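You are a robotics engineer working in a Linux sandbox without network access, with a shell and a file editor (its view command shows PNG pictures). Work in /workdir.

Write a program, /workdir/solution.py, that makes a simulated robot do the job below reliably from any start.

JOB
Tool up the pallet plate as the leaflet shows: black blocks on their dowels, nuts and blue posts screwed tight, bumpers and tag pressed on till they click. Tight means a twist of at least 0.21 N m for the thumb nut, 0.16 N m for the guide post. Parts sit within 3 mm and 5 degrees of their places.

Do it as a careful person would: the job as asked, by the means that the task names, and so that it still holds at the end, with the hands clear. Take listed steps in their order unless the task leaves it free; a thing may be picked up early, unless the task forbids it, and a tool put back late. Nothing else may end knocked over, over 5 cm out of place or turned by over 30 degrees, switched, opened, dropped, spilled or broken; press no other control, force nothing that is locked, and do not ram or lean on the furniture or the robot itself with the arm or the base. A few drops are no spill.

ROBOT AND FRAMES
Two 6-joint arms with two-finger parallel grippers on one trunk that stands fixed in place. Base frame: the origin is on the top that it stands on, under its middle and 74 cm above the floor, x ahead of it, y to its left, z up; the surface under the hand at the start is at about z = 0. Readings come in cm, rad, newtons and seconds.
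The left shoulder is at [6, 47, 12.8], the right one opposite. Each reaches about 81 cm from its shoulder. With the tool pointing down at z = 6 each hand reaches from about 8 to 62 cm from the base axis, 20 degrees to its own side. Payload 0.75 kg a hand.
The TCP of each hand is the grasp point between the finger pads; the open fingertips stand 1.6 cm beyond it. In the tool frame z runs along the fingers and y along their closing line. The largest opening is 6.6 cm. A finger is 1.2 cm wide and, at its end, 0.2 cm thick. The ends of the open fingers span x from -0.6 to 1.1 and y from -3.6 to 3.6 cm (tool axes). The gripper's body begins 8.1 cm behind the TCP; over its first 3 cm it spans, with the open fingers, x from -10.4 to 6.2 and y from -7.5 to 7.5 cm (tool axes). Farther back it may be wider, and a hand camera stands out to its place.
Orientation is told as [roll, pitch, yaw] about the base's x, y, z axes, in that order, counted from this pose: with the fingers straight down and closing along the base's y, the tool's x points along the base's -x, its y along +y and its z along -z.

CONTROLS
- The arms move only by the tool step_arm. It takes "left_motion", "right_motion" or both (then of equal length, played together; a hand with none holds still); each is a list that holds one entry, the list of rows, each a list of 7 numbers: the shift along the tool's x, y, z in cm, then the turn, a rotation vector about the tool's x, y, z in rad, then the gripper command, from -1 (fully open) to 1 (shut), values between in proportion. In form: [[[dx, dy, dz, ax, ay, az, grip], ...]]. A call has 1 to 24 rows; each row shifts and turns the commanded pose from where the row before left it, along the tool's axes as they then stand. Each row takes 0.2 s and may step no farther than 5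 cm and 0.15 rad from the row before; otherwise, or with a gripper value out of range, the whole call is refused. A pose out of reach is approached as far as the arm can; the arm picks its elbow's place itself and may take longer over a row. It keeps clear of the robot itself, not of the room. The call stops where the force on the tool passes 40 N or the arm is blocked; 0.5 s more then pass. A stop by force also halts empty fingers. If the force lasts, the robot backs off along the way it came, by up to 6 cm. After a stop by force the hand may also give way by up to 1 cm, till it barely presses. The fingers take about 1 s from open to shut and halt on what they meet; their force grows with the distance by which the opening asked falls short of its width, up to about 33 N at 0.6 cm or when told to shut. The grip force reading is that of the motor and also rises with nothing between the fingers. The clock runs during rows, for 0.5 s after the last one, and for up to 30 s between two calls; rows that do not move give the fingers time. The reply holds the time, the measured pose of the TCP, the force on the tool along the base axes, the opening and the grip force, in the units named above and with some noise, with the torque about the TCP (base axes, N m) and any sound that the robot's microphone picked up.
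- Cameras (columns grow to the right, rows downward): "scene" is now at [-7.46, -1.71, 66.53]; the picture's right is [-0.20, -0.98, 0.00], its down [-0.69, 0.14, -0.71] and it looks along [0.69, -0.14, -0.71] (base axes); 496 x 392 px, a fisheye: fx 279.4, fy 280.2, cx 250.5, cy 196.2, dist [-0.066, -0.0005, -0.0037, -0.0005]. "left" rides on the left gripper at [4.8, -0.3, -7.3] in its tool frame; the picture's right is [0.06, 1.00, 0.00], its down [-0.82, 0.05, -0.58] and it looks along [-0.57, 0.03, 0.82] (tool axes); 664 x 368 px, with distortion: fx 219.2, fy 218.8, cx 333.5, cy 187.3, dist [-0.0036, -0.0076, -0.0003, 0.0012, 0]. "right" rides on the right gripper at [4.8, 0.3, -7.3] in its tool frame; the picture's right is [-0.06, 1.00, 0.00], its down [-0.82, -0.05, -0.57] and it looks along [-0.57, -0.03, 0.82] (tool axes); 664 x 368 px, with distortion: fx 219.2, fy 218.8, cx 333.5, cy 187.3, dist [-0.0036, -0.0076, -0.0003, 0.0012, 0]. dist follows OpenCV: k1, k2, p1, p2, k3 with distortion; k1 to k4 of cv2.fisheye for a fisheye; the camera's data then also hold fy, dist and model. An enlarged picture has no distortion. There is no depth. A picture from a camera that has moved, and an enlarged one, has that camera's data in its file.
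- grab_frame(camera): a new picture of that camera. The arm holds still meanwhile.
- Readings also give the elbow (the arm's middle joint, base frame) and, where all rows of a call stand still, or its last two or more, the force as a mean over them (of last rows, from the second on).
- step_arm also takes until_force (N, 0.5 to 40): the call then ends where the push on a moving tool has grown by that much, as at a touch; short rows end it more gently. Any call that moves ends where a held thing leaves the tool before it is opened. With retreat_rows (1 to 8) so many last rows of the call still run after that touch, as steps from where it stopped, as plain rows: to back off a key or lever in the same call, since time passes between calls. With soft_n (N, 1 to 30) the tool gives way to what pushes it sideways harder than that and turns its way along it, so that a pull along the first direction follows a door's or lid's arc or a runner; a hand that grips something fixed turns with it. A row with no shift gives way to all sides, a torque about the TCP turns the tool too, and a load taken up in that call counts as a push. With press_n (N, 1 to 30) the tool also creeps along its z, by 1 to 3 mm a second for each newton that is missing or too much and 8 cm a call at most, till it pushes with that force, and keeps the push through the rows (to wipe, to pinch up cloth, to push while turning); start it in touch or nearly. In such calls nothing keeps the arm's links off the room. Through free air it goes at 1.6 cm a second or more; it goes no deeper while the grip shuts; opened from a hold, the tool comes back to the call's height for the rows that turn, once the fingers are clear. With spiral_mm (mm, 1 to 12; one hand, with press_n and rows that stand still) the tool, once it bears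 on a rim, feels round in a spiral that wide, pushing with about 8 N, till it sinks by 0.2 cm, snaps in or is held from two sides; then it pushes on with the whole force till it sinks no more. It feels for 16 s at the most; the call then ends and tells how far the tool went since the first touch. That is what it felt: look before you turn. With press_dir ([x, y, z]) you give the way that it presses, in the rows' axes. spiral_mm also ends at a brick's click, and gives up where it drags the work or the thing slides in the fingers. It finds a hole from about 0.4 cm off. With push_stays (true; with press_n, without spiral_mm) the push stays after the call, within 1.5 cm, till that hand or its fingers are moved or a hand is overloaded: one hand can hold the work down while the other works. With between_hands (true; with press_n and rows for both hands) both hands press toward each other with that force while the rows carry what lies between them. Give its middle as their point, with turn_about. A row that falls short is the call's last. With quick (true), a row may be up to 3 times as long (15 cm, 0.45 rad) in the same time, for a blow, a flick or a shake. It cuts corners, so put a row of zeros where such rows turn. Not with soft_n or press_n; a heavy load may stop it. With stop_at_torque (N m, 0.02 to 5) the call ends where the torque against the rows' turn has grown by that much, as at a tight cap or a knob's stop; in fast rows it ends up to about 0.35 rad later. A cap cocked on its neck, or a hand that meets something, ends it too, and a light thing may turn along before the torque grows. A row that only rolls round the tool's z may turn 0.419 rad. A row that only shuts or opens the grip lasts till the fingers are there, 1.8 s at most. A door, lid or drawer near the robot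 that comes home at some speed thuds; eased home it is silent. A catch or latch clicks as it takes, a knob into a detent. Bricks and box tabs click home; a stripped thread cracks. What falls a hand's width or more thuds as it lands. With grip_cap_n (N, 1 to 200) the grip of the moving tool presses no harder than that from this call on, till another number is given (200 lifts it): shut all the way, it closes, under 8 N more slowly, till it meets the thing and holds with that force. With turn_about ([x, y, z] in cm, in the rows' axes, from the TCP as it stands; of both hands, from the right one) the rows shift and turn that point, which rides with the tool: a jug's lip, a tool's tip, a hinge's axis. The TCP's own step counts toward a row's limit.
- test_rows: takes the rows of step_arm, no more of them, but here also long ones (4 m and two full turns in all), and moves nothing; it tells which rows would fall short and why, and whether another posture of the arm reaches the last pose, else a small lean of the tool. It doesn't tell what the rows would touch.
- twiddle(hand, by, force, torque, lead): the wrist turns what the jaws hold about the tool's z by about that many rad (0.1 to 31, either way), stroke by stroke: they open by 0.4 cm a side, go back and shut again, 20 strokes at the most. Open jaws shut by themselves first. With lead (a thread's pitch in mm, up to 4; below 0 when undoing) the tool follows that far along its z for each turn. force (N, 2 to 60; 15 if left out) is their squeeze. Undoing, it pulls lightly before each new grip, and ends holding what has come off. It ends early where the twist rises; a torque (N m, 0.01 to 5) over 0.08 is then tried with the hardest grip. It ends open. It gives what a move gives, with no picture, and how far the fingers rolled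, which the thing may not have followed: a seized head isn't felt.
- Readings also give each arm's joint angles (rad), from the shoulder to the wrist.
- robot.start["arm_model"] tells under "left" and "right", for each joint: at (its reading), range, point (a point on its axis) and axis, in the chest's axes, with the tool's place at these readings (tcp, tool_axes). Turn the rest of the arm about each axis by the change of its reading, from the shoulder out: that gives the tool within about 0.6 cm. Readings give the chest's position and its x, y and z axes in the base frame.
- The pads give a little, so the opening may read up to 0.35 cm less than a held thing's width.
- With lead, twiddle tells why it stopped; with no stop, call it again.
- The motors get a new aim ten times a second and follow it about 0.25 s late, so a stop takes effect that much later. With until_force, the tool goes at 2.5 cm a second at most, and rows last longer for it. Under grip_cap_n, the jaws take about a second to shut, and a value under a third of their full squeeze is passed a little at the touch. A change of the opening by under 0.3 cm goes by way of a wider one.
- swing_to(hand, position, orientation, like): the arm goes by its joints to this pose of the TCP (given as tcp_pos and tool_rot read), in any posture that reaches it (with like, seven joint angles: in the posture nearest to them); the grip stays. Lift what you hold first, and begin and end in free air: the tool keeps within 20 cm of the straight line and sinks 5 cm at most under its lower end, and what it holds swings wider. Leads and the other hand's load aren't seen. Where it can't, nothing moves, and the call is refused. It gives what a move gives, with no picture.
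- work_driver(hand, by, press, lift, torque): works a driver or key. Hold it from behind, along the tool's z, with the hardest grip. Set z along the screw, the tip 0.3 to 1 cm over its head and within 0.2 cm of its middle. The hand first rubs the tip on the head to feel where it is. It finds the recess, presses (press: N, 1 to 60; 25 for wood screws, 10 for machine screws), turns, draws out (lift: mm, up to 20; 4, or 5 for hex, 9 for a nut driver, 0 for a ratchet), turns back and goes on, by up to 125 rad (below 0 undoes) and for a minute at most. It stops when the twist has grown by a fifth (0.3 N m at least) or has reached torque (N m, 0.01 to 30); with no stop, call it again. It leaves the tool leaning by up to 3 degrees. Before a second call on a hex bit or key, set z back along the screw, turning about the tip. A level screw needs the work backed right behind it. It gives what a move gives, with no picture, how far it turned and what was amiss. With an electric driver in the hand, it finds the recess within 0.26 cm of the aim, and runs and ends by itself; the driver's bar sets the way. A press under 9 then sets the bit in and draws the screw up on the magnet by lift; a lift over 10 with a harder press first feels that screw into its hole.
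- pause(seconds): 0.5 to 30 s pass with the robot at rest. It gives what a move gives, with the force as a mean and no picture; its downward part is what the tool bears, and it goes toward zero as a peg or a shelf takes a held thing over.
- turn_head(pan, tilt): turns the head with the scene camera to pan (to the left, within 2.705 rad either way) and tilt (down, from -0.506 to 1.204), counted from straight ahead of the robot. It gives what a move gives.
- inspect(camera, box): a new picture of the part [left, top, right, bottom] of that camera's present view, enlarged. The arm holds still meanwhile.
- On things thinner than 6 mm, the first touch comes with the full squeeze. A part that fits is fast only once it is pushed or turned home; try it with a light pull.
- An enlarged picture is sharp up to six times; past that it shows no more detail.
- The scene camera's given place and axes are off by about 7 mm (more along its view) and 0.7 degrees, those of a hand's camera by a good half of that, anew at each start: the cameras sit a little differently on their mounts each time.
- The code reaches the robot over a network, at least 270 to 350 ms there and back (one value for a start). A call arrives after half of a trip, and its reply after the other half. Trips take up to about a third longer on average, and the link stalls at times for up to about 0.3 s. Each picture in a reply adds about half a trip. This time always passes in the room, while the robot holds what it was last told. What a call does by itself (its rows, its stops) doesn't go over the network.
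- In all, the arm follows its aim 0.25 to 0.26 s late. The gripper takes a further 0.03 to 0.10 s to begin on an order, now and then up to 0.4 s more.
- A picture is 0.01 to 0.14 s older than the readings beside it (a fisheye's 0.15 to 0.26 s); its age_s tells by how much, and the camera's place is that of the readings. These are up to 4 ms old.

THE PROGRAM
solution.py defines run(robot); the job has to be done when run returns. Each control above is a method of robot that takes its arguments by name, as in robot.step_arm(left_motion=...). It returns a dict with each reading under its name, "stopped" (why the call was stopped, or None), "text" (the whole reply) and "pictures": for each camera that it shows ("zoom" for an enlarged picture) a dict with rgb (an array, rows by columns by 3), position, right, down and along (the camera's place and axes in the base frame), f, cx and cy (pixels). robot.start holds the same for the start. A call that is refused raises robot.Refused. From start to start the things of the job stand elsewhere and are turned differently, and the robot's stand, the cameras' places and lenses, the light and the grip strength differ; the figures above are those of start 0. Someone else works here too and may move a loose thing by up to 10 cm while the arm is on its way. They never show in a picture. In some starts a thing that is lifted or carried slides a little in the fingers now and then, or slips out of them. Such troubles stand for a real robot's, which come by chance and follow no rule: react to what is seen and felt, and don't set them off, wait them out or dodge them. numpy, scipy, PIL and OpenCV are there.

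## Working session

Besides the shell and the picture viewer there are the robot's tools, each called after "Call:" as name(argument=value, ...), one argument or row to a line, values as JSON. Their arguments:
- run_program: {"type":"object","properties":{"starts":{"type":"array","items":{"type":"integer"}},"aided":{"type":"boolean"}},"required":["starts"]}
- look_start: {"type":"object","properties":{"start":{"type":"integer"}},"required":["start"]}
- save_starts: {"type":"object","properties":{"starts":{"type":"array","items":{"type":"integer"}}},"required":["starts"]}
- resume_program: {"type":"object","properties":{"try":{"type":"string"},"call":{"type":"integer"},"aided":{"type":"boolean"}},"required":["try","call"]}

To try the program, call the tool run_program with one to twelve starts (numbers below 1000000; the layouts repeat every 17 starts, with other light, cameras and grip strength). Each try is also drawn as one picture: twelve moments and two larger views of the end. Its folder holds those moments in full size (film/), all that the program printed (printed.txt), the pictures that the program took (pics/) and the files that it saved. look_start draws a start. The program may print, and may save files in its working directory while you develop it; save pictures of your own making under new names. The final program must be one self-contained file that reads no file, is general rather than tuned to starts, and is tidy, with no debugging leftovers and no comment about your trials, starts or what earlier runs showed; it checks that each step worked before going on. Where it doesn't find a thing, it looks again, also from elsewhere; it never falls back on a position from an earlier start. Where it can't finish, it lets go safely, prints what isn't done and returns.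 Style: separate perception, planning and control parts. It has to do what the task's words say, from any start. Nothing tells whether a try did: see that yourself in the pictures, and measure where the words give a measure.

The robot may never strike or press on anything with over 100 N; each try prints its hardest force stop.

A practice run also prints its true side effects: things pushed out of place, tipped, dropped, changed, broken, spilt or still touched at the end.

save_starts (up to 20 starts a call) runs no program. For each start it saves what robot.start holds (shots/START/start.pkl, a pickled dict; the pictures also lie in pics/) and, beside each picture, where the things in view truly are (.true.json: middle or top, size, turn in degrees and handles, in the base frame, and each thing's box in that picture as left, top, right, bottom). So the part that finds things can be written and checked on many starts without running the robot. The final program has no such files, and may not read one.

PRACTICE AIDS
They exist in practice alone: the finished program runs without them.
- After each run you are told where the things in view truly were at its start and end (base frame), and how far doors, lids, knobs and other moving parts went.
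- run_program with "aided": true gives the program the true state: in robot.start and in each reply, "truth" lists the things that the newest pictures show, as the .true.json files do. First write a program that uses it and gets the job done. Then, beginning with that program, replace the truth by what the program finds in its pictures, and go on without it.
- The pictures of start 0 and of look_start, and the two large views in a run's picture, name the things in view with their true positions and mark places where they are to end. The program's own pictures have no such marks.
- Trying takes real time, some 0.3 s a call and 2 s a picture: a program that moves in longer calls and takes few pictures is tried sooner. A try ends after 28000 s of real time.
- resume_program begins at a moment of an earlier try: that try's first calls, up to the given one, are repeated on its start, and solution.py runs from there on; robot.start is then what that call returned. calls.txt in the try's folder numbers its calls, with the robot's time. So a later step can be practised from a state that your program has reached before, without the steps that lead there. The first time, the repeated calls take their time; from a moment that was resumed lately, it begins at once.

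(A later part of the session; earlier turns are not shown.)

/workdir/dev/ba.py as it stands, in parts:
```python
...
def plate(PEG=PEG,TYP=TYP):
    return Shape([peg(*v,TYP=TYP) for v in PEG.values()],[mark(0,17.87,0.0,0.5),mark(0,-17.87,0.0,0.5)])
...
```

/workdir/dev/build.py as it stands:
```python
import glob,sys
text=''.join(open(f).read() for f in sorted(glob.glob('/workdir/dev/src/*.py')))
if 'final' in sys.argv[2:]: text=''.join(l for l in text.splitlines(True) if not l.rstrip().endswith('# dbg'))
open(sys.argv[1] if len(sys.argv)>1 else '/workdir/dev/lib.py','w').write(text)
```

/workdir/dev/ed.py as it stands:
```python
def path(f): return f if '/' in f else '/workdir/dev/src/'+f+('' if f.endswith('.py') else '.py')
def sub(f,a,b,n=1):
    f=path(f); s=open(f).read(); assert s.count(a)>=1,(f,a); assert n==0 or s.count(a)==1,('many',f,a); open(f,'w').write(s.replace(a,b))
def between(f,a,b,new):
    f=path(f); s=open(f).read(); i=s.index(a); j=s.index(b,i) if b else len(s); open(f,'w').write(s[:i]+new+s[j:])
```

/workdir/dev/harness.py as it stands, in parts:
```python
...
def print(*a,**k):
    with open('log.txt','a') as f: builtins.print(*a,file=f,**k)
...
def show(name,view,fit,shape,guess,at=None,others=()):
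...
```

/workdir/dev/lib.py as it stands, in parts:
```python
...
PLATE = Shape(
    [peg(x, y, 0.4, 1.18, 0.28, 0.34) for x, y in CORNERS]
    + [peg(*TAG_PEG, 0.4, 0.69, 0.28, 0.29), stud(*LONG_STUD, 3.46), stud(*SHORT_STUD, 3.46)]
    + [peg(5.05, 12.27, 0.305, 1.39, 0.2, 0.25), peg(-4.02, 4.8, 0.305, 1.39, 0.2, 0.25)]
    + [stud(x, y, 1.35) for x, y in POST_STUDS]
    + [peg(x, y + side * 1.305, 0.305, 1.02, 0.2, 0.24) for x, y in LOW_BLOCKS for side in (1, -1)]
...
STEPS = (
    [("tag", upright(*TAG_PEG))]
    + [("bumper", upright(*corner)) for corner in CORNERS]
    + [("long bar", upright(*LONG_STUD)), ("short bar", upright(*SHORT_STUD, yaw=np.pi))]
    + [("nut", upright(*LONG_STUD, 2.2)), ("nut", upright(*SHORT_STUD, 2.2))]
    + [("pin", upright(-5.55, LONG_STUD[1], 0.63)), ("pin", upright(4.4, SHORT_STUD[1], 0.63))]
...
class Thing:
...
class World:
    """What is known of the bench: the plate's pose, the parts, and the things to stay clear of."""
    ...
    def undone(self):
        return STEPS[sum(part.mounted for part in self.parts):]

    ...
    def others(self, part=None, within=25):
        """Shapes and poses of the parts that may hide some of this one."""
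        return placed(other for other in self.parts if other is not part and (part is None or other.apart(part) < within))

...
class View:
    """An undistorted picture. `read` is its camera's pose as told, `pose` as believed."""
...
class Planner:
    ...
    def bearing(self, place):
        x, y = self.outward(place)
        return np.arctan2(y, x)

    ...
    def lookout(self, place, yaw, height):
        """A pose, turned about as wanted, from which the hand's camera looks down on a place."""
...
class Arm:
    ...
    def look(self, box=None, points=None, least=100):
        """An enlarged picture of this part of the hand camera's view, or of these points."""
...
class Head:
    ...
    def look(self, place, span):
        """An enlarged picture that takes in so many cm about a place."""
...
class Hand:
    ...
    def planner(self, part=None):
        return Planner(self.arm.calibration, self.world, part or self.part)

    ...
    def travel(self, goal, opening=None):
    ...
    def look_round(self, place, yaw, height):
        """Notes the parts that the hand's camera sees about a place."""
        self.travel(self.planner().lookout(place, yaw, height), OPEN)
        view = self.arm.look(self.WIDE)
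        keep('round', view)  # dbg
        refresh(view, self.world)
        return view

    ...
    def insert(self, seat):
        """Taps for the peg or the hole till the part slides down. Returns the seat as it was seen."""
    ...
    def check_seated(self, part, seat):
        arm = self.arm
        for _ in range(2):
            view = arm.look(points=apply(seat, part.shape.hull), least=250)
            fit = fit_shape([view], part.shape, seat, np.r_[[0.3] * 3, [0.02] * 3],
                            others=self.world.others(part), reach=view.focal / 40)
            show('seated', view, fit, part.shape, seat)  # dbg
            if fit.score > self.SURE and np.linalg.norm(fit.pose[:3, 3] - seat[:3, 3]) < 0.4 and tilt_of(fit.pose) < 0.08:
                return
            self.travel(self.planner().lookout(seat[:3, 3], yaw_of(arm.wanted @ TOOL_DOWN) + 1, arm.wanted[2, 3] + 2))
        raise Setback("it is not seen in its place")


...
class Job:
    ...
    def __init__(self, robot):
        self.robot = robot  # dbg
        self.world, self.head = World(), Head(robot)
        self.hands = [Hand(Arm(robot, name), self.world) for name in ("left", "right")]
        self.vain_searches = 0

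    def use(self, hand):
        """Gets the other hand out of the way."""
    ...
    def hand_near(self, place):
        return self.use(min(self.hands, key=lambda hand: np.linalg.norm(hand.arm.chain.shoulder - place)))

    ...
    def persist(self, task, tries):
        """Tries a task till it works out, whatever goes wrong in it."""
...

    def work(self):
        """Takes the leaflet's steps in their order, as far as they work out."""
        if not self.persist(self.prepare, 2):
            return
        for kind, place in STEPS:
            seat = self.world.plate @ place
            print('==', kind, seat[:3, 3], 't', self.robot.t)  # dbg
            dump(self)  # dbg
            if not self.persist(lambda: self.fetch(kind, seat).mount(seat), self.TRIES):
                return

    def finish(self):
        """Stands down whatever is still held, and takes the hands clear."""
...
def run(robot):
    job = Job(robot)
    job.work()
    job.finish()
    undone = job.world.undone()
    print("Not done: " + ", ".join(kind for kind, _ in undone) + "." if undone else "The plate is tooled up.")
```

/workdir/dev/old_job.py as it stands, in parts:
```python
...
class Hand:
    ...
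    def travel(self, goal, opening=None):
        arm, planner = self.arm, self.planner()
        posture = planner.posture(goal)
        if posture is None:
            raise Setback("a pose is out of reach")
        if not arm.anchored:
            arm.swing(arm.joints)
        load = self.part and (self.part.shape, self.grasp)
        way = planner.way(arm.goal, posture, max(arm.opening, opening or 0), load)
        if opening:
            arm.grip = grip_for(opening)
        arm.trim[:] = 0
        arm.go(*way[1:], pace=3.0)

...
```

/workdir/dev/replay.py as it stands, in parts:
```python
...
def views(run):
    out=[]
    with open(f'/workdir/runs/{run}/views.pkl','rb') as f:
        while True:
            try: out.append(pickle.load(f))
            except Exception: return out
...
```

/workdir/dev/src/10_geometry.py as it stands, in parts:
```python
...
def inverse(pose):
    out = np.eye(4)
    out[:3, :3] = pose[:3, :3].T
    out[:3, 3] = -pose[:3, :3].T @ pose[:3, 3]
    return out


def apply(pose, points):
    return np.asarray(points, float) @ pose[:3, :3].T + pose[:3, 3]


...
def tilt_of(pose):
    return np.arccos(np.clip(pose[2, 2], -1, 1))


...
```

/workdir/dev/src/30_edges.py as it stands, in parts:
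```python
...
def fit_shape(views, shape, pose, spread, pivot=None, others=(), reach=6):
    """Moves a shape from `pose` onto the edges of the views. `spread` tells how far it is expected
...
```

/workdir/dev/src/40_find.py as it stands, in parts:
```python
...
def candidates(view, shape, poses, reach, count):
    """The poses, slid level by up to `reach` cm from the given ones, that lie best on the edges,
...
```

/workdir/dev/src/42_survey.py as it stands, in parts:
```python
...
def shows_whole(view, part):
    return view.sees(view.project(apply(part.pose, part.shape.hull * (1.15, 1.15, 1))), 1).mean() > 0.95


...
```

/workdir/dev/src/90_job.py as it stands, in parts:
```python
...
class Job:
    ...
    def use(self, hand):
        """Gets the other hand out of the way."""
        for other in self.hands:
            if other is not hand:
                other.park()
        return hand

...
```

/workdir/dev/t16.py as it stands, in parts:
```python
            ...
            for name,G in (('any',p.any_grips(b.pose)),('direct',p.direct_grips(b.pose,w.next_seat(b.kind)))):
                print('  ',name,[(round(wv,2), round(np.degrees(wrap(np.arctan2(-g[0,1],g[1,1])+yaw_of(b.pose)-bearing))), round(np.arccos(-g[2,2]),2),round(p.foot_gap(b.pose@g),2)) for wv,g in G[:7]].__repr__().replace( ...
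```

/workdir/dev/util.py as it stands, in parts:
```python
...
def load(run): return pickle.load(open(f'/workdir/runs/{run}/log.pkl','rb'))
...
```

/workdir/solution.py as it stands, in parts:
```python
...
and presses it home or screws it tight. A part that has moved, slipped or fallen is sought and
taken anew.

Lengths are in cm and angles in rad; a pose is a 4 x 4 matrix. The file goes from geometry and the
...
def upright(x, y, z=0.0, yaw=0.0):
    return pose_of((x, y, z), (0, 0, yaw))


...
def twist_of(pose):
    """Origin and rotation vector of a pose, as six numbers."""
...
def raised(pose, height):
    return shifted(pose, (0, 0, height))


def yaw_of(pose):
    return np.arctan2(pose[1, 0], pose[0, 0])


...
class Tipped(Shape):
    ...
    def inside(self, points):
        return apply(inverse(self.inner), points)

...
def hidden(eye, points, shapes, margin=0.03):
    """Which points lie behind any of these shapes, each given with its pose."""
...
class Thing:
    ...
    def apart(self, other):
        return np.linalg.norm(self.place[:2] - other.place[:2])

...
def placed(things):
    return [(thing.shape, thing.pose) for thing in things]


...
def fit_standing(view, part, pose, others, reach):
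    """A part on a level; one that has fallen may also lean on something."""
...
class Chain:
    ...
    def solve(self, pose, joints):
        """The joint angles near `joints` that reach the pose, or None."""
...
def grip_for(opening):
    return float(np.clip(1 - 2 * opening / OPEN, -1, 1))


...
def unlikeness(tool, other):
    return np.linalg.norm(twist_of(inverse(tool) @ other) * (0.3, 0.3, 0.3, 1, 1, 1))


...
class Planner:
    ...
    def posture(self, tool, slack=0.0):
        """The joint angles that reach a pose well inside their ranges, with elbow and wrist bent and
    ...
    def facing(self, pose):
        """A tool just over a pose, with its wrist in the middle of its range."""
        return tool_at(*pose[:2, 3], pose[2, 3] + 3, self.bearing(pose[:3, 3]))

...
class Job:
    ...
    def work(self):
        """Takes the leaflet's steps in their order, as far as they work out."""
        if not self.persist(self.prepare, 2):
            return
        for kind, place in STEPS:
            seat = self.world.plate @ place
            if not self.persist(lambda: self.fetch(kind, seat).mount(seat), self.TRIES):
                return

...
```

```bash
cd /workdir && grep -n "def lookout" -B1 -A 24 dev/src/55_plan.py; grep -n "def way" -A 34 dev/src/55_plan.py; sed -n 1,20p dev/src/40_find.py; sed -n 40,82p dev/src/40_find.py; cat dev/ed.py; grep -n "SURE" dev/src/*.py
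```

```text
205-
206:    def lookout(self, place, yaw, height):
207-        """A pose, turned about as wanted, from which the hand's camera looks down on a place."""
208-        options = []
209-        choices = itertools.product(wrap(turns(0, 12)), np.linspace(-0.75, 0.75, 11), (0, -5, 5))
210-        for cost, turn, lean, side in sorted((abs(t) + 3 * abs(l) + 0.3 * abs(s), t, l, s) for t, l, s in choices):
211-            if options and -cost < best_of(options)[0]:
212-                break
213-            tool = tool_at(*place[:2], height, yaw + turn) @ pose_of((2.5, side, 0))
214-            tool = leaning(tool, place, self.outward(place), lean)
215-            climb = self.free_height(tool, OPEN)
216-            tool = raised(tool, climb)
217-            room = min(gap(self.walls, tool, gripper_boxes(OPEN)), self.MARGIN)
218-            if climb < 12 and room > 0 and self.posture(tool) is not None:
219-                options.append((2 * (room - self.MARGIN) - cost - 0.15 * climb, tool))
220-        if not options:
221-            raise Setback("there is no place to look from")
222-        return best_of(options)[1]
223-
224-    def rated(self, pose, grips):
225-        """Of some grips, each with how awkward it is, those that can be had on the part at this pose:
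226-        each with its worth, the best first."""
227-        part, shape, options = self.part, self.part.shape, []
228-        ground = apply(pose, shape.hull)[:, 2].min()
229-        for awkwardness, grip in grips:
230-            tool, opening = pose @ grip, opening_for(shape, grip)
189:    def way(self, start, goal, opening, load=None):
190-        """The way between two postures. Where the direct one grazes a wall or has to climb high,
191-        the wrist rolls first, or last, or out in the open."""
192-        ends, boxes = [self.calibration.tool(joints) for joints in (start, goal)], gripper_boxes(opening)
193-        wanted = min(self.MARGIN, *(gap(self.walls, end, boxes) for end in ends)) - 0.3
194-        out_in_the_open = self.posture(self.facing(upright(24, self.chain.shoulder[1] / 2, 14)))
195-        routes = []
196-        for stops in ([], [(goal, start)], [(start, goal)], [(out_in_the_open, start), (out_in_the_open, goal)]):
197-            postures = [start, *(np.append(arm[:5], wrist[5]) for arm, wrist in stops), goal]
198-            poses = self.lifted_way(postures, opening, load)
199-            lack = max(wanted - min(gap(self.walls, pose, boxes) for pose in poses), 0)
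200-            climb = max(max(pose[2, 3] for pose in poses) - max(20, *(end[2, 3] for end in ends)), 0)
201-            routes.append((-30 * lack - climb - 0.1 * len(poses), poses))
202-            if lack + climb < 1e-3:
203-                break
204-        return best_of(routes)[1] + ends[1:]
205-
206-    def lookout(self, place, yaw, height):
207-        """A pose, turned about as wanted, from which the hand's camera looks down on a place."""
208-        options = []
209-        choices = itertools.product(wrap(turns(0, 12)), np.linspace(-0.75, 0.75, 11), (0, -5, 5))
210-        for cost, turn, lean, side in sorted((abs(t) + 3 * abs(l) + 0.3 * abs(s), t, l, s) for t, l, s in choices):
211-            if options and -cost < best_of(options)[0]:
212-                break
213-            tool = tool_at(*place[:2], height, yaw + turn) @ pose_of((2.5, side, 0))
214-            tool = leaning(tool, place, self.outward(place), lean)
215-            climb = self.free_height(tool, OPEN)
216-            tool = raised(tool, climb)
217-            room = min(gap(self.walls, tool, gripper_boxes(OPEN)), self.MARGIN)
218-            if climb < 12 and room > 0 and self.posture(tool) is not None:
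219-                options.append((2 * (room - self.MARGIN) - cost - 0.15 * climb, tool))
220-        if not options:
221-            raise Setback("there is no place to look from")
222-        return best_of(options)[1]
223-


# ======================================================================================
# Perception: the plate, the fingers and the parts
# ======================================================================================

def merit(fit):
    return fit.score * fit.count ** 0.25


def all_round(fit):
    """How well the five worst of an outline's eight sides lie on edges; a line in the picture serves only two."""
    edges = fit.edges[0]
    if fit.count < 15:
        return 0.0
    outward = edges.normals * np.sign(np.sum(edges.normals * (edges.pixels - edges.pixels.mean(axis=0)), axis=1))[:, None]
    sides, agreement = np.round(np.arctan2(*outward.T) * 4 / np.pi) % 8, edges.match(fit.pose, 0.8)[2]
    return np.mean(sorted(agreement[sides == side].mean() for side in set(sides))[:5])


def candidates(view, shape, poses, reach, count):
    """The poses, slid level by up to `reach` cm from the given ones, that lie best on the edges,
    each with its score."""
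    found = []
    for pose in poses:
        middle = apply(pose, (0, 0, 0.7 * shape.height))
        pixels, normals, _ = trace(view, shape, pose)
        scores = slide(view, pixels, normals, int(reach * view.focal / np.linalg.norm(middle - view.eye)) + 1)
        for shift, score in zip(*summits(scores, 2)):
            found.append((score, shifted(pose, view.on_level(view.project(middle) + shift, middle[2]) - middle)))
    return ranked(found)[:count]


def fit_standing(view, part, pose, others, reach):
    """A part on a level; one that has fallen may also lean on something."""
    turn = 0.08 if part.handling.period else 1e-4
    fit = fit_shape([view], part.shape, pose, np.r_[0.5, 0.5, 0.15, 0.004, 0.004, turn], others=others, reach=reach)
    if part.doubtful:
        pivot = pose @ pose_of(part.shape.middle)
        leaning = fit_shape([view], part.shape, pose, np.r_[0.5, 0.5, 0.6, 0.1, 0.1, turn], pivot, others, 1.5 * reach)
        if leaning.score > fit.score + 0.1:
            return leaning
    return fit


def find_standing(view, part, others, radius):
    """A part within `radius` cm of where it is believed to be."""
    period = part.handling.period
    steps = np.arange(-(radius // 1.5), radius // 1.5 + 1) * 1.5
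    poses = [shifted(part.pose, (x, y, 0)) @ upright(0, 0, 0, turn) for x in steps for y in steps
             for turn in ([-0.08, 0, 0.08] if period else [0])]
    fits = [fit_standing(view, part, pose, others, view.focal / 60)
            for _, pose in candidates(view, part.shape, poses, 1.0, 4)]
    for fit in fits:
        if overlaps(part.shape, fit.pose, others):
            fit.score = 0.0
    best = max(fits, key=lambda fit: merit(fit) * (1 - 0.05 * np.linalg.norm(fit.pose[:3, 3] - part.place)))
    if part.kind in BARS:
        both_ways = (fit_standing(view, part, pose, others, 3) for pose in (best.pose, best.pose @ HALF_TURN))
        best = max(both_ways, key=lambda fit: fit.score)
    return best


def path(f): return f if '/' in f else '/workdir/dev/src/'+f+('' if f.endswith('.py') else '.py')
def sub(f,a,b,n=1):
    f=path(f); s=open(f).read(); assert s.count(a)>=1,(f,a); assert n==0 or s.count(a)==1,('many',f,a); open(f,'w').write(s.replace(a,b))
def between(f,a,b,new):
    f=path(f); s=open(f).read(); i=s.index(a); j=s.index(b,i) if b else len(s); open(f,'w').write(s[:i]+new+s[j:])
dev/src/80_hand.py:17:    SURE = 0.35
dev/src/80_hand.py:82:        if fit.score < self.SURE:
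dev/src/80_hand.py:204:        if fit.score > self.SURE:
dev/src/80_hand.py:207:        self.slipped |= fit.score <= self.SURE or part.place[2] < believed[2, 3] - 1.2
dev/src/80_hand.py:411:            if fit.score > self.SURE and np.linalg.norm(fit.pose[:3, 3] - seat[:3, 3]) < 0.4 and tilt_of(fit.pose) < 0.08:
```

```bash
cd /workdir && python3 - <<'EOF'
import sys; sys.path.insert(0,'dev')
from ed import *
sub('40_find','''def merit(fit):''','''SURE = 0.35  # the score from which a fit is believed


def merit(fit):''')
open('dev/src/40_find.py','a').write('''

def is_seated(view, shape, seat, others, reach):
    """Whether a picture shows a shape level on its seat."""
    fit = fit_shape([view], shape, seat, np.r_[[0.3] * 3, [0.02] * 3], others=others, reach=reach)
    show('seated', view, fit, shape, seat)  # dbg
    return fit.score > SURE and np.linalg.norm(fit.pose[:3, 3] - seat[:3, 3]) < 0.4 and tilt_of(fit.pose) < 0.08


def not_seen_in_place(view, world, parts):
    """Those of some mounted parts that a picture of the plate does not show on their seats."""
    assembly = world.assembly()
    guesses = [world.plate] + [guess for _, guess in candidates(view, assembly, [world.plate], 2.0, 2)]
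    fit = max((fit_shape([view], assembly, guess, np.r_[[0.7] * 3, [0.012] * 3]) for guess in guesses), key=merit)
    show('assembly', view, fit, assembly, world.plate)  # dbg
    view.pose = world.plate @ inverse(fit.pose) @ view.pose
    return [part for part in parts
            if not (shows_whole(view, part) and is_seated(view, part.shape, part.pose, world.others(part), 3))]
''')
sub('80_hand','    SURE = 0.35\n','')
sub('80_hand','self.SURE','SURE',0)
between('80_hand','''            fit = fit_shape([view], part.shape, seat, np.r_[[0.3] * 3''','''            self.travel(self.planner().lookout(seat''','''            if is_seated(view, part.shape, seat, self.world.others(part), view.focal / 40):
                return
''')
sub('90_job','''        self.vain_searches = 0
''','''        self.vain_searches = 0
        self.unseen = []
''')
sub('90_job','''    def work(self):''','''    def review(self):
        """Looks whether all parts still sit: with the head, and with a hand where the head cannot tell."""
        world = self.world
        self.use(None)
        self.unseen = [part for part in world.parts if part.mounted]
        for y in (11, -11, 0):
            self.unseen = not_seen_in_place(self.head.look(apply(world.plate, (0, y, 3)), 30), world, self.unseen)
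        for turn, part in itertools.product((0, 1, -1), self.unseen):
            if part in self.unseen:
                hand = self.hand_near(part.place)
                view = hand.look_round(part.place, hand.planner().bearing(part.place) + turn, 18)
                self.unseen = not_seen_in_place(view, world, self.unseen)

    def work(self):''')
sub('90_job','''self.TRIES):
                return
''','''self.TRIES):
                return
        self.persist(self.review, 2)
''')
between('90_job','''    undone = job.world.undone()''',None,'''    if undone := job.world.undone():
        print(f"Not done: {', '.join(kind for kind, _ in undone)}.")
    elif job.unseen:
        print(f"Mounted, but not seen in place at the end: {', '.join(part.kind for part in job.unseen)}.")
    else:
        print("The plate is tooled up, and all parts are seen in their places.")
''')
EOF
sed -n 99,102p dev/src/42_survey.py; grep -n "Group" -A 14 dev/src/20_shapes.py | head -50; cat dev/util.py | head -60
```

```text
def shows_whole(view, part):
    return view.sees(view.project(apply(part.pose, part.shape.hull * (1.15, 1.15, 1))), 1).mean() > 0.95


import pickle,numpy as np,cv2,sys,glob
sys.path.insert(0,'/workdir/dev')
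from mont import mont
np.set_printoptions(precision=3,suppress=True,linewidth=170)
def bgr(p): return np.ascontiguousarray(p['rgb'][:,:,::-1])
def load(run): return pickle.load(open(f'/workdir/runs/{run}/log.pkl','rb'))
def draw(view,shape,pose,img=None,scale=2,color=(0,255,0),others=(),crop=None):
    import lib
    if img is None: img=cv2.resize(np.ascontiguousarray(view.rgb[:,:,::-1]),None,fx=scale,fy=scale,interpolation=cv2.INTER_CUBIC)
    e=lib.Edges(view,shape,pose,others,2)
    a=e.match(pose,0.8)[2] if len(e.points) else []
    for p,s in zip(e.pixels,a):
        x,y=np.round((p+0.5)*scale-0.5).astype(int)
        c=color if s>0.3 else (0,0,255)
        if scale>=3: cv2.circle(img,(int(x),int(y)),1,c,-1)
        else: img[y,x]=c
    return img
def calls(run):
    out=[]
    with open(f'/workdir/runs/{run}/calls.pkl','rb') as f:
        while True:
            try: out.append(pickle.load(f))
            except EOFError: break
            except Exception: break
    return out
def pic(c,key=None):
    r=c[2] if isinstance(c,tuple) else c
    p=dict(r['pictures'][key or list(r['pictures'])[0]]); p['rgb']=cv2.imdecode(p['rgb'],1); return p
def plot(series,size=(330,260),title=''):
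    img=np.full((size[1],size[0],3),255,np.uint8)
    allx=np.concatenate([np.asarray(s[0],float) for s in series]); ally=np.concatenate([np.asarray(s[1],float) for s in series])
    x0,x1,y0,y1=allx.min(),allx.max()+1e-9,ally.min(),ally.max()+1e-9
    cols=[(200,0,0),(0,0,220),(0,150,0),(0,140,220),(150,0,150),(100,100,100)]
    def P(x,y): return np.c_[30+(np.asarray(x)-x0)/(x1-x0)*(size[0]-40),size[1]-20-(np.asarray(y)-y0)/(y1-y0)*(size[1]-40)].round().astype(np.int32)
    if y0<0<y1: p=P([x0,x1],[0,0]); cv2.line(img,tuple(map(int,p[0])),tuple(map(int,p[1])),(200,200,200))
    for k,s in enumerate(series):
        p=P(s[0],s[1])
        if len(s)<3: cv2.polylines(img,[p],False,cols[k%6],1,cv2.LINE_AA)
        for q in p: cv2.circle(img,tuple(map(int,q)),2,cols[k%6],-1)
    for t,o in (('%.3g'%y1,(0,20)),('%.3g'%y0,(0,size[1]-20)),('%.3g'%x0,(30,size[1]-4)),('%.3g'%x1,(size[0]-40,size[1]-4)),(title,(80,12))):
        cv2.putText(img,t,o,0,0.4,(0,0,0),1,cv2.LINE_AA)
    return img
def grid(imgs,cols):
    h=max(i.shape[0] for i in imgs); w=max(i.shape[1] for i in imgs)
    rows=(len(imgs)+cols-1)//cols; out=np.zeros((rows*h,cols*w,3),np.uint8)
    for k,i in enumerate(imgs): out[k//cols*h:k//cols*h+i.shape[0],k%cols*w:k%cols*w+i.shape[1]]=i
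    return out
```

```bash
cd /workdir && python3 dev/build.py && grep -n "class Group" -A 24 dev/lib.py && cat > dev/t30.py <<'EOF'
import sys,glob,pickle,time
sys.path.insert(0,'dev')
import lib,numpy as np,cv2
from lib import *
log=[]
lib.show=lambda name,view,fit,shape,guess,*a: log.append((name,round(fit.score,2),fit.count,round(10*np.linalg.norm(fit.pose[:3,3]-guess[:3,3]),1)))
KINDS={'long nest bar':'long bar','short nest bar':'short bar','locating pin':'pin','low stop block':'low block','tall rest block':'tall block','thumb nut':'nut','guide post':'post','corner bumper':'bumper','data tag':'tag'}
def loadall(f):
    out=[]
    with open(f,'rb') as h:
        while True:
            try: out.append(pickle.load(h))
            except Exception: break
    return out
def view_of(d):
    v=View(dict(rgb=cv2.imdecode(d['rgb'],1),f=d['f'],cx=d['centre'][0],cy=d['centre'][1],right=d['pose'][:3,0],down=d['pose'][:3,1],along=d['pose'][:3,2],position=d['pose'][:3,3]))
    v.blind=cv2.imdecode(d['blind'],0); return v
for f in sorted(glob.glob('runs/*/views.pkl')):
    shown={'tile':0,'round':0}
    for d in loadall(f)[::-1]:
        if d['name'] not in shown or not d.get('truth') or shown[d['name']]>=1: continue
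        w=World(); w.plate=d['plate']
        for kind,place in STEPS:
            seat=w.plate@place
            for t in d['truth']:
                m=t.get('middle') or t.get('top')
                if KINDS.get(t['name'])==kind and np.linalg.norm(np.array(m[:2])-seat[:2,3])<2:
                    w.parts.append(Thing(kind,seat,mounted=True)); break
        if len(w.parts)<5: continue
        shown[d['name']]+=1
        v=view_of(d); log.clear(); t0=time.time()
        left=not_seen_in_place(v,w,w.parts)
        print(f.split('/')[1],d['name'],round(v.focal),'%.1fs'%(time.time()-t0),log[0],[(p.kind,*l[1:]) for p,l in zip([p for p in w.parts if shows_whole(v,p)],log[1:])])
EOF
python3 dev/t30.py 2>&1 | sed 's/np.float64//g' | cut -c1-420
```

```text
308:class Group:
309-    """Shapes that stand fixed to one another, each with its pose."""
310-
311-    def __init__(self, members):
312-        self.members = members
313-
314-    def outline(self, eye, focal, pixels):
315-        points, tangents, owners = [], [], []
316-        for index, (shape, pose) in enumerate(self.members):
317-            own_points, own_tangents, _ = shape.outline(apply(inverse(pose), eye), focal, pixels)
318-            own_points = apply(pose, own_points)
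319-            seen = ~hidden(eye, own_points, self.members[:index] + self.members[index + 1:])
320-            points.append(own_points[seen])
321-            tangents.append(own_tangents[seen] @ pose[:3, :3].T)
322-            owners.append(np.full(seen.sum(), index))
323-        return np.vstack(points), np.vstack(tangents), np.concatenate(owners)
324-
325-
326-def hidden(eye, points, shapes, margin=0.03):
327-    """Which points lie behind any of these shapes, each given with its pose."""
328-    covered = np.zeros(len(points), bool)
329-    for shape, pose in shapes:
330-        back = inverse(pose)
331-        covered |= shape.hides(apply(back, eye), apply(back, points), margin)
332-    return covered
Traceback (most recent call last):
  File "/workdir/dev/t30.py", line 27, in <module>
    if KINDS.get(t['name'])==kind and np.linalg.norm(np.array(m[:2])-seat[:2,3])<2:
                                                              ~^^^^
TypeError: 'NoneType' object is not subscriptable
```

```bash
cd /workdir && python3 - <<'EOF'
import sys; sys.path.insert(0,'dev')
from ed import *
sub('40_find','candidates(view, assembly, [world.plate], 2.0, 2)','candidates(view, PLATE, [world.plate], 2.0, 2)')
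sub('dev/t30.py',"m=t.get('middle') or t.get('top')","m=next(v for k,v in t.items() if k.startswith(('middle','top')))")
EOF
python3 dev/build.py; python3 dev/t30.py 2>&1 | sed 's/np.float64//g' | cut -c1-420
```

```text
Traceback (most recent call last):
  File "/workdir/dev/t30.py", line 26, in <module>
    m=next(v for k,v in t.items() if k.startswith(('middle','top')))
StopIteration
```

```bash
cd /workdir && python3 - <<'EOF'
import pickle
h=open('runs/029_start2/views.pkl','rb')
d=pickle.load(h); print(d['name'], d['truth'][:2])
EOF
```

```text
tile [{'name': 'long nest bar', 'centre': [21.4, 35.7, 1.1], 'size': [4.4, 14.8, 2.2], 'yaw': -124.0, 'tilt': 0, 'foot_top_z': [0.0, 2.2]}, {'name': 'locating pin', 'centre': [36.8, 40.8, 2.2], 'size': [1.5, 1.5, 4.4], 'yaw': 89.0, 'tilt': 0, 'foot_top_z': [0.0, 4.4]}]
```

```bash
cd /workdir && sed -i "s/m=next(v for k,v in t.items() if k.startswith(('middle','top')))/m=t.get('centre',[0,0,0])/" dev/t30.py && python3 dev/t30.py 2>&1 | sed 's/np.float64//g; s/[()]//g' | cut -c1-420
```

```text
023_start36 round 252 0.3s 'assembly', 0.77, 307, 2.8 ['bumper', 0.79, 51, 0.3, 'bumper', 0.85, 51, 0.5, 'low block', 0.78, 80, 2.4]
027_start1 round 252 0.2s 'assembly', 0.44, 163, 3.2 []
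027_start9 round 252 0.1s 'assembly', 0.75, 434, 1.4 ['long bar', 0.8, 230, 0.5]
027_start9 tile 1103 0.2s 'assembly', 0.72, 1047, 7.9 ['tag', 0.8, 131, 1.5, 'bumper', 0.85, 84, 0.2, 'bumper', 0.82, 96, 0.5, 'long bar', 0.85, 274, 1.8, 'short bar', 0.88, 234, 1.4]
029_start2 round 252 0.3s 'assembly', 0.65, 1328, 1.4 ['tag', 0.62, 81, 0.4, 'bumper', 0.73, 42, 1.3, 'bumper', 0.0, 0, 0.0, 'bumper', 0.83, 53, 0.9, 'nut', 0.62, 76, 0.3, 'nut', 0.66, 80, 0.6, 'pin', 0.56, 44, 0.4, 'low block', 0.8, 77, 1.8, 'low block', 0.77, 98, 3.9, 'post', 0.85, 123, 1.3, 'post', 0.72, 168, 2.3]
029_start28 round 252 0.2s 'assembly', 0.79, 324, 2.6 ['bumper', 0.81, 51, 0.3, 'bumper', 0.83, 52, 0.9, 'low block', 0.84, 80, 2.4]
```

```bash
cd /workdir && python3 dev/build.py solution.py final && for n in $(awk 'length>120 {print NR}' solution.py); do sed -n "$((n-3)),$((n+2))p" solution.py; echo ---; done
```

```text
    def others(self, part=None, within=25):
        """Shapes and poses of the parts that may hide some of this one."""
        return placed(other for other in self.parts if other is not part and (part is None or other.apart(part) < within))

    def assembly(self):
---
    first, second = np.nonzero(owner[:, None] < owner)
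    design = np.concatenate([rates[owner[first]], rates[owner[second]]], axis=1)
    gram = design @ design.transpose(0, 2, 1) + 4 * np.eye(4)
    guesses = (design.transpose(0, 2, 1) @ np.linalg.solve(gram, np.c_[shifts[first], shifts[second]][..., None]))[..., 0]
    misses = np.linalg.norm(np.einsum("pak,gk->gpa", rates[owner], guesses) - shifts, axis=2)
    votes = np.sum(heights * np.exp(-0.5 * (misses / 4) ** 2), axis=1) - 0.02 * np.sum(guesses ** 2, axis=1)
---
    edges = fit.edges[0]
    if fit.count < 15:
        return 0.0
    outward = edges.normals * np.sign(np.sum(edges.normals * (edges.pixels - edges.pixels.mean(axis=0)), axis=1))[:, None]
    sides, agreement = np.round(np.arctan2(*outward.T) * 4 / np.pi) % 8, edges.match(fit.pose, 0.8)[2]
    return np.mean(sorted(agreement[sides == side].mean() for side in set(sides))[:5])
---
    pale, glare = np.abs(warmth) < 0.42, (brightest > 1.6) | (view.rgb[..., 0] > 250)
    ground = cv2.medianBlur(np.uint8(np.minimum(100 * brightest, 255)), 61) / 100
    slope = np.sqrt(sum(np.mean(slope ** 2, axis=2) for slope in view.slopes))
    odd = cv2.morphologyEx(np.uint8((slope > 3) | (np.abs(brightest - ground) > 0.15)), cv2.MORPH_CLOSE, np.ones((5, 5)))
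    masks = [(("post",), warmth < -0.45, False), (("bumper",), (warmth > 0.42) & ~yellowish, False),
             (("tag", *BARS), (warmth > 0.25) & yellowish, glare),
---
    pattern = np.float32(inside / inside.sum() - frame / frame.sum())
    last = np.array(inside.shape[::-1]) - 1
    around = cv2.warpAffine(evidence, np.c_[zoom * np.eye(2), last - zoom * pixel], (2 * last + 1).tolist())
    _, score, _, corner = cv2.minMaxLoc(cv2.matchTemplate(around, pattern, cv2.TM_CCORR) - 4.0 * (inside[::-1, ::-1] == 0))
    middle = apply(pose, shape.middle)
    shift = pixel + (corner - last - origin) / zoom
---
        behind = view.on_level(view.project(middle), 0.3)
        alike = [part for part in found if part.kind == form.kind or not form.doubtful]
        if cover > 0.9 and not hidden(view.eye, behind[None], placed(alike))[0]:
            fit = fit_standing(view, form, pose, placed(found), 0.4 * view.focal / np.linalg.norm(middle - view.eye) + 2)
            if convincing(fit, form, cover):
                seen = fit.pose if tilt_of(fit.pose) > 0.04 else upright(*fit.pose[:2, 3], pose[2, 3], yaw_of(fit.pose))
---
            if (stand := self.within_reach(raised(stand, climb))) is not None:
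                x, _, z = (apply(inverse(stand), sights) - mount).T
                screens = self.world.others(self.part, 99) + [(shape, stand @ grasp)]
                shown = (x > -0.38 * z) & (x < 0.02 * z) & ~hidden(apply(stand, mount), sights + (0, 0, 0.5), screens, 0.3)
                options.append((10 * shown.mean() - 0.3 * np.linalg.norm(step) - 0.5 * climb, stand))
        return [stand for _, stand in ranked(options)] or [over]
---
        postures, when it comes by way of those others."""
        way = way_in + postures
        aims = [self.aim, *map(self.command, [*np.linspace(self.goal, way[0], 8)[1:-1], *way])]
        rows = [[*twist_of(inverse(first) @ second).tolist(), grip_for(opening)] for first, second in zip(aims, aims[1:])]
        text = self.robot.test_rows(**{self.hand + "_motion": [rows]})["text"]
        short = re.findall(r"\d+", " ".join(re.findall(r"fall short: row ([\d, ]+)", text)))
---
        posture = planner.posture(goal, slack=0.07)
        if posture is None:
            raise Setback("a pose is out of reach")
        way = planner.way(arm.goal, posture, max(arm.opening, opening or 0), self.part and (self.part.shape, self.grasp))
        if opening is not None:
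            arm.grip = grip_for(opening)
---
        """Goes straight up and clear of a part that has left the fingers, and takes it to be below them."""
        part = self.forget()
        level = self.world.level(part.place)
        part.pose = upright(*part.place[:2], part.place[2] if 0 < part.place[2] - level < 1.5 else level, yaw_of(part.pose))
        part.doubtful = True
        self.rise(max(part.place[2] + part.shape.height + 5 - self.arm.tool[2, 3], 1))
---
        if fit is None:
            raise Setback("the leaflet is not to be seen")
        stand = fit.pose @ inverse(SHEET)
        self.world.fixtures += [Thing("leaflet", fit.pose), Thing("leaflet stand", upright(*stand[:2, 3], 0, yaw_of(stand)))]

    def scan(self, place, span):
---
        takers = [taker for taker in takers if taker.posture(taker.facing(seat)) is not None]
        options, tried = [], []
        for spot in planner.free_spots((16, 0)):
            if any(unlikeness(spot, other) < 1 for other in tried) or planner.posture(planner.facing(raised(spot, 6))) is None:
                continue
            tried.append(spot)
---
```

```bash
cd /workdir && python3 - <<'EOF'
import sys; sys.path.insert(0,'dev')
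from ed import *
sub('25_world','''        return placed(other for other in self.parts if other is not part and (part is None or other.apart(part) < within))''',
'''        return placed(other for other in self.parts
                      if other is not part and (part is None or other.apart(part) < within))''')
sub('30_edges','''    guesses = (design.transpose(0, 2, 1) @ np.linalg.solve(gram, np.c_[shifts[first], shifts[second]][..., None]))[..., 0]''',
'''    pairs = np.c_[shifts[first], shifts[second]][..., None]
    guesses = (design.transpose(0, 2, 1) @ np.linalg.solve(gram, pairs))[..., 0]''')
sub('40_find','''    outward = edges.normals * np.sign(np.sum(edges.normals * (edges.pixels - edges.pixels.mean(axis=0)), axis=1))[:, None]''',
'''    spokes = edges.pixels - edges.pixels.mean(axis=0)
    outward = edges.normals * np.sign(np.sum(edges.normals * spokes, axis=1))[:, None]''')
sub('42_survey','''    odd = cv2.morphologyEx(np.uint8((slope > 3) | (np.abs(brightest - ground) > 0.15)), cv2.MORPH_CLOSE, np.ones((5, 5)))''',
'''    odd = np.uint8((slope > 3) | (np.abs(brightest - ground) > 0.15))
    odd = cv2.morphologyEx(odd, cv2.MORPH_CLOSE, np.ones((5, 5)))''')
sub('42_survey','''    _, score, _, corner = cv2.minMaxLoc(cv2.matchTemplate(around, pattern, cv2.TM_CCORR) - 4.0 * (inside[::-1, ::-1] == 0))''',
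'''    scores = cv2.matchTemplate(around, pattern, cv2.TM_CCORR) - 4.0 * (inside[::-1, ::-1] == 0)
    _, score, _, corner = cv2.minMaxLoc(scores)''')
sub('42_survey','''            fit = fit_standing(view, form, pose, placed(found), 0.4 * view.focal / np.linalg.norm(middle - view.eye) + 2)''',
'''            reach = 0.4 * view.focal / np.linalg.norm(middle - view.eye) + 2
            fit = fit_standing(view, form, pose, placed(found), reach)''')
sub('55_plan','''                shown = (x > -0.38 * z) & (x < 0.02 * z) & ~hidden(apply(stand, mount), sights + (0, 0, 0.5), screens, 0.3)''',
'''                covered = hidden(apply(stand, mount), sights + (0, 0, 0.5), screens, 0.3)
                shown = (x > -0.38 * z) & (x < 0.02 * z) & ~covered''')
sub('70_arm','''        rows = [[*twist_of(inverse(first) @ second).tolist(), grip_for(opening)] for first, second in zip(aims, aims[1:])]''',
'''        rows = [[*twist_of(inverse(first) @ second).tolist(), grip_for(opening)]
                for first, second in zip(aims, aims[1:])]''')
sub('80_hand','''        way = planner.way(arm.goal, posture, max(arm.opening, opening or 0), self.part and (self.part.shape, self.grasp))''',
'''        load = self.part and (self.part.shape, self.grasp)
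        way = planner.way(arm.goal, posture, max(arm.opening, opening or 0), load)''')
sub('80_hand','''        part.pose = upright(*part.place[:2], part.place[2] if 0 < part.place[2] - level < 1.5 else level, yaw_of(part.pose))''',
'''        height = part.place[2] if 0 < part.place[2] - level < 1.5 else level
        part.pose = upright(*part.place[:2], height, yaw_of(part.pose))''')
sub('90_job','''        self.world.fixtures += [Thing("leaflet", fit.pose), Thing("leaflet stand", upright(*stand[:2, 3], 0, yaw_of(stand)))]''',
'''        self.world.fixtures += [Thing("leaflet", fit.pose),
                                Thing("leaflet stand", upright(*stand[:2, 3], 0, yaw_of(stand)))]''')
sub('90_job','''            if any(unlikeness(spot, other) < 1 for other in tried) or planner.posture(planner.facing(raised(spot, 6))) is None:''',
'''            if (any(unlikeness(spot, other) < 1 for other in tried)
                    or planner.posture(planner.facing(raised(spot, 6))) is None):''')
sub('00_head','''taken anew.
''','''taken anew. Last, the finished plate is looked over.
''')
sub('90_job','''"""Takes the leaflet's steps in their order, as far as they work out."""''','''"""Takes the leaflet's steps in their order, as far as they work out, and checks the result."""''')
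EOF
python3 dev/build.py; python3 dev/build.py solution.py final && python3 dev/unused.py solution.py && diff dev/final_031.py solution.py | grep -c '^[<>]' && diff dev/final_031.py solution.py | grep '^>' ; cp solution.py dev/final_033.py
```

```text
unused local outline focal
unused local outline eye
unused local outline pixels
2738 lines; longest 120 ; over 120: 0
2318 print(f"The {part.kind} is tightened to {self.screw(seen):.2f} N m.")
2331 print(f"The {part.kind} {'has clicked home' if clicked_home else 'is in its place'}.")
2690 print(f"A setback: {trouble}.")
2733 print(f"Not done: {', '.join(kind for kind, _ in undone)}.")
2735 print(f"Mounted, but not seen in place at the end: {', '.join(part.kind for part in job.unseen)}.")
2737 print("The plate is tooled up, and all parts are seen in their places.")
93
> taken anew. Last, the finished plate is looked over.
>         return placed(other for other in self.parts
>                       if other is not part and (part is None or other.apart(part) < within))
>     pairs = np.c_[shifts[first], shifts[second]][..., None]
>     guesses = (design.transpose(0, 2, 1) @ np.linalg.solve(gram, pairs))[..., 0]
> SURE = 0.35  # the score from which a fit is believed
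> 
> 
>     spokes = edges.pixels - edges.pixels.mean(axis=0)
>     outward = edges.normals * np.sign(np.sum(edges.normals * spokes, axis=1))[:, None]
> def is_seated(view, shape, seat, others, reach):
>     """Whether a picture shows a shape level on its seat."""
>     fit = fit_shape([view], shape, seat, np.r_[[0.3] * 3, [0.02] * 3], others=others, reach=reach)
>     return fit.score > SURE and np.linalg.norm(fit.pose[:3, 3] - seat[:3, 3]) < 0.4 and tilt_of(fit.pose) < 0.08
> 
> 
> def not_seen_in_place(view, world, parts):
>     """Those of some mounted parts that a picture of the plate does not show on their seats."""
>     assembly = world.assembly()
>     guesses = [world.plate] + [guess for _, guess in candidates(view, PLATE, [world.plate], 2.0, 2)]
>     fit = max((fit_shape([view], assembly, guess, np.r_[[0.7] * 3, [0.012] * 3]) for guess in guesses), key=merit)
>     view.pose = world.plate @ inverse(fit.pose) @ view.pose
>     return [part for part in parts
>             if not (shows_whole(view, part) and is_seated(view, part.shape, part.pose, world.others(part), 3))]
> 
> 
>     odd = np.uint8((slope > 3) | (np.abs(brightest - ground) > 0.15))
>     odd = cv2.morphologyEx(odd, cv2.MORPH_CLOSE, np.ones((5, 5)))
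>     scores = cv2.matchTemplate(around, pattern, cv2.TM_CCORR) - 4.0 * (inside[::-1, ::-1] == 0)
>     _, score, _, corner = cv2.minMaxLoc(scores)
>             reach = 0.4 * view.focal / np.linalg.norm(middle - view.eye) + 2
>             fit = fit_standing(view, form, pose, placed(found), reach)
>                 covered = hidden(apply(stand, mount), sights + (0, 0, 0.5), screens, 0.3)
>                 shown = (x > -0.38 * z) & (x < 0.02 * z) & ~covered
>         rows = [[*twist_of(inverse(first) @ second).tolist(), grip_for(opening)]
>                 for first, second in zip(aims, aims[1:])]
>         load = self.part and (self.part.shape, self.grasp)
>         way = planner.way(arm.goal, posture, max(arm.opening, opening or 0), load)
>         if fit.score < SURE:
>         height = part.place[2] if 0 < part.place[2] - level < 1.5 else level
>         part.pose = upright(*part.place[:2], height, yaw_of(part.pose))
>         if fit.score > SURE:
>         self.slipped |= fit.score <= SURE or part.place[2] < believed[2, 3] - 1.2
>             if is_seated(view, part.shape, seat, self.world.others(part), view.focal / 40):
>         self.unseen = []
>         self.world.fixtures += [Thing("leaflet", fit.pose),
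>                                 Thing("leaflet stand", upright(*stand[:2, 3], 0, yaw_of(stand)))]
>             if (any(unlikeness(spot, other) < 1 for other in tried)
>                     or planner.posture(planner.facing(raised(spot, 6))) is None):
>     def review(self):
>         """Looks whether all parts still sit: with the head, and with a hand where the head cannot tell."""
>         world = self.world
>         self.use(None)
>         self.unseen = [part for part in world.parts if part.mounted]
>         for y in (11, -11, 0):
>             self.unseen = not_seen_in_place(self.head.look(apply(world.plate, (0, y, 3)), 30), world, self.unseen)
>         for turn, part in itertools.product((0, 1, -1), self.unseen):
>             if part in self.unseen:
>                 hand = self.hand_near(part.place)
>                 view = hand.look_round(part.place, hand.planner().bearing(part.place) + turn, 18)
>                 self.unseen = not_seen_in_place(view, world, self.unseen)
> 
>         """Takes the leaflet's steps in their order, as far as they work out, and checks the result."""
>         self.persist(self.review, 2)
>     if undone := job.world.undone():
>         print(f"Not done: {', '.join(kind for kind, _ in undone)}.")
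>     elif job.unseen:
>         print(f"Mounted, but not seen in place at the end: {', '.join(part.kind for part in job.unseen)}.")
>     else:
>         print("The plate is tooled up, and all parts are seen in their places.")
```

```bash
cd /workdir && sed -n 36,56p dev/src/42_survey.py; grep -n "def identify" -A 17 dev/src/42_survey.py; python3 -c "import solution"
```

```text
def overlay(view, evidence, shape, pose, pixel):
    """Slides a shape's silhouette over a pixel to where it is best filled and framed by the
    evidence. Returns how well, 2 at best, and the shape's pose."""
    corners = view.project(apply(pose, shape.hull))
    span = np.ptp(corners, axis=0)
    zoom, rim = min(1.0, 40 / span.max()), 3
    origin = zoom * corners.min(axis=0) - rim
    inside = np.zeros((zoom * span[::-1] + 2 * rim + 2).astype(int), np.uint8)
    cv2.fillConvexPoly(inside, cv2.convexHull(np.round(zoom * corners - origin).astype(np.int32)), 1)
    frame = cv2.dilate(inside, np.ones((2 * rim + 1,) * 2)) - inside
    pattern = np.float32(inside / inside.sum() - frame / frame.sum())
    last = np.array(inside.shape[::-1]) - 1
    around = cv2.warpAffine(evidence, np.c_[zoom * np.eye(2), last - zoom * pixel], (2 * last + 1).tolist())
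    scores = cv2.matchTemplate(around, pattern, cv2.TM_CCORR) - 4.0 * (inside[::-1, ::-1] == 0)
    _, score, _, corner = cv2.minMaxLoc(scores)
    middle = apply(pose, shape.middle)
    shift = pixel + (corner - last - origin) / zoom
    return score, shifted(pose, view.on_level(view.project(middle) + shift, middle[2]) - middle)


def overlay_standing(view, world, evidence, form, pixel):
84:def identify(view, world, forms, evidence, pixel, found):
85-    """The parts of these forms that may be what shows at a pixel, each with its merit."""
86-    options = []
87-    for form in forms:
88-        cover, pose = overlay_standing(view, world, evidence, form, pixel)
89-        middle = apply(pose, form.shape.middle)
90-        behind = view.on_level(view.project(middle), 0.3)
91-        alike = [part for part in found if part.kind == form.kind or not form.doubtful]
92-        if cover > 0.9 and not hidden(view.eye, behind[None], placed(alike))[0]:
93-            reach = 0.4 * view.focal / np.linalg.norm(middle - view.eye) + 2
94-            fit = fit_standing(view, form, pose, placed(found), reach)
95-            print('      ?', form.kind, form.stance, pixel, round(cover, 2), round(fit.score, 2), fit.count, fit.pose[:3, 3].round(1))  # dbg
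96-            if convincing(fit, form, cover):
97-                seen = fit.pose if tilt_of(fit.pose) > 0.04 else upright(*fit.pose[:2, 3], pose[2, 3], yaw_of(fit.pose))
98-                options.append((merit(fit) * cover, replace(form, pose=seen)))
99-    return options
100-
101-
```

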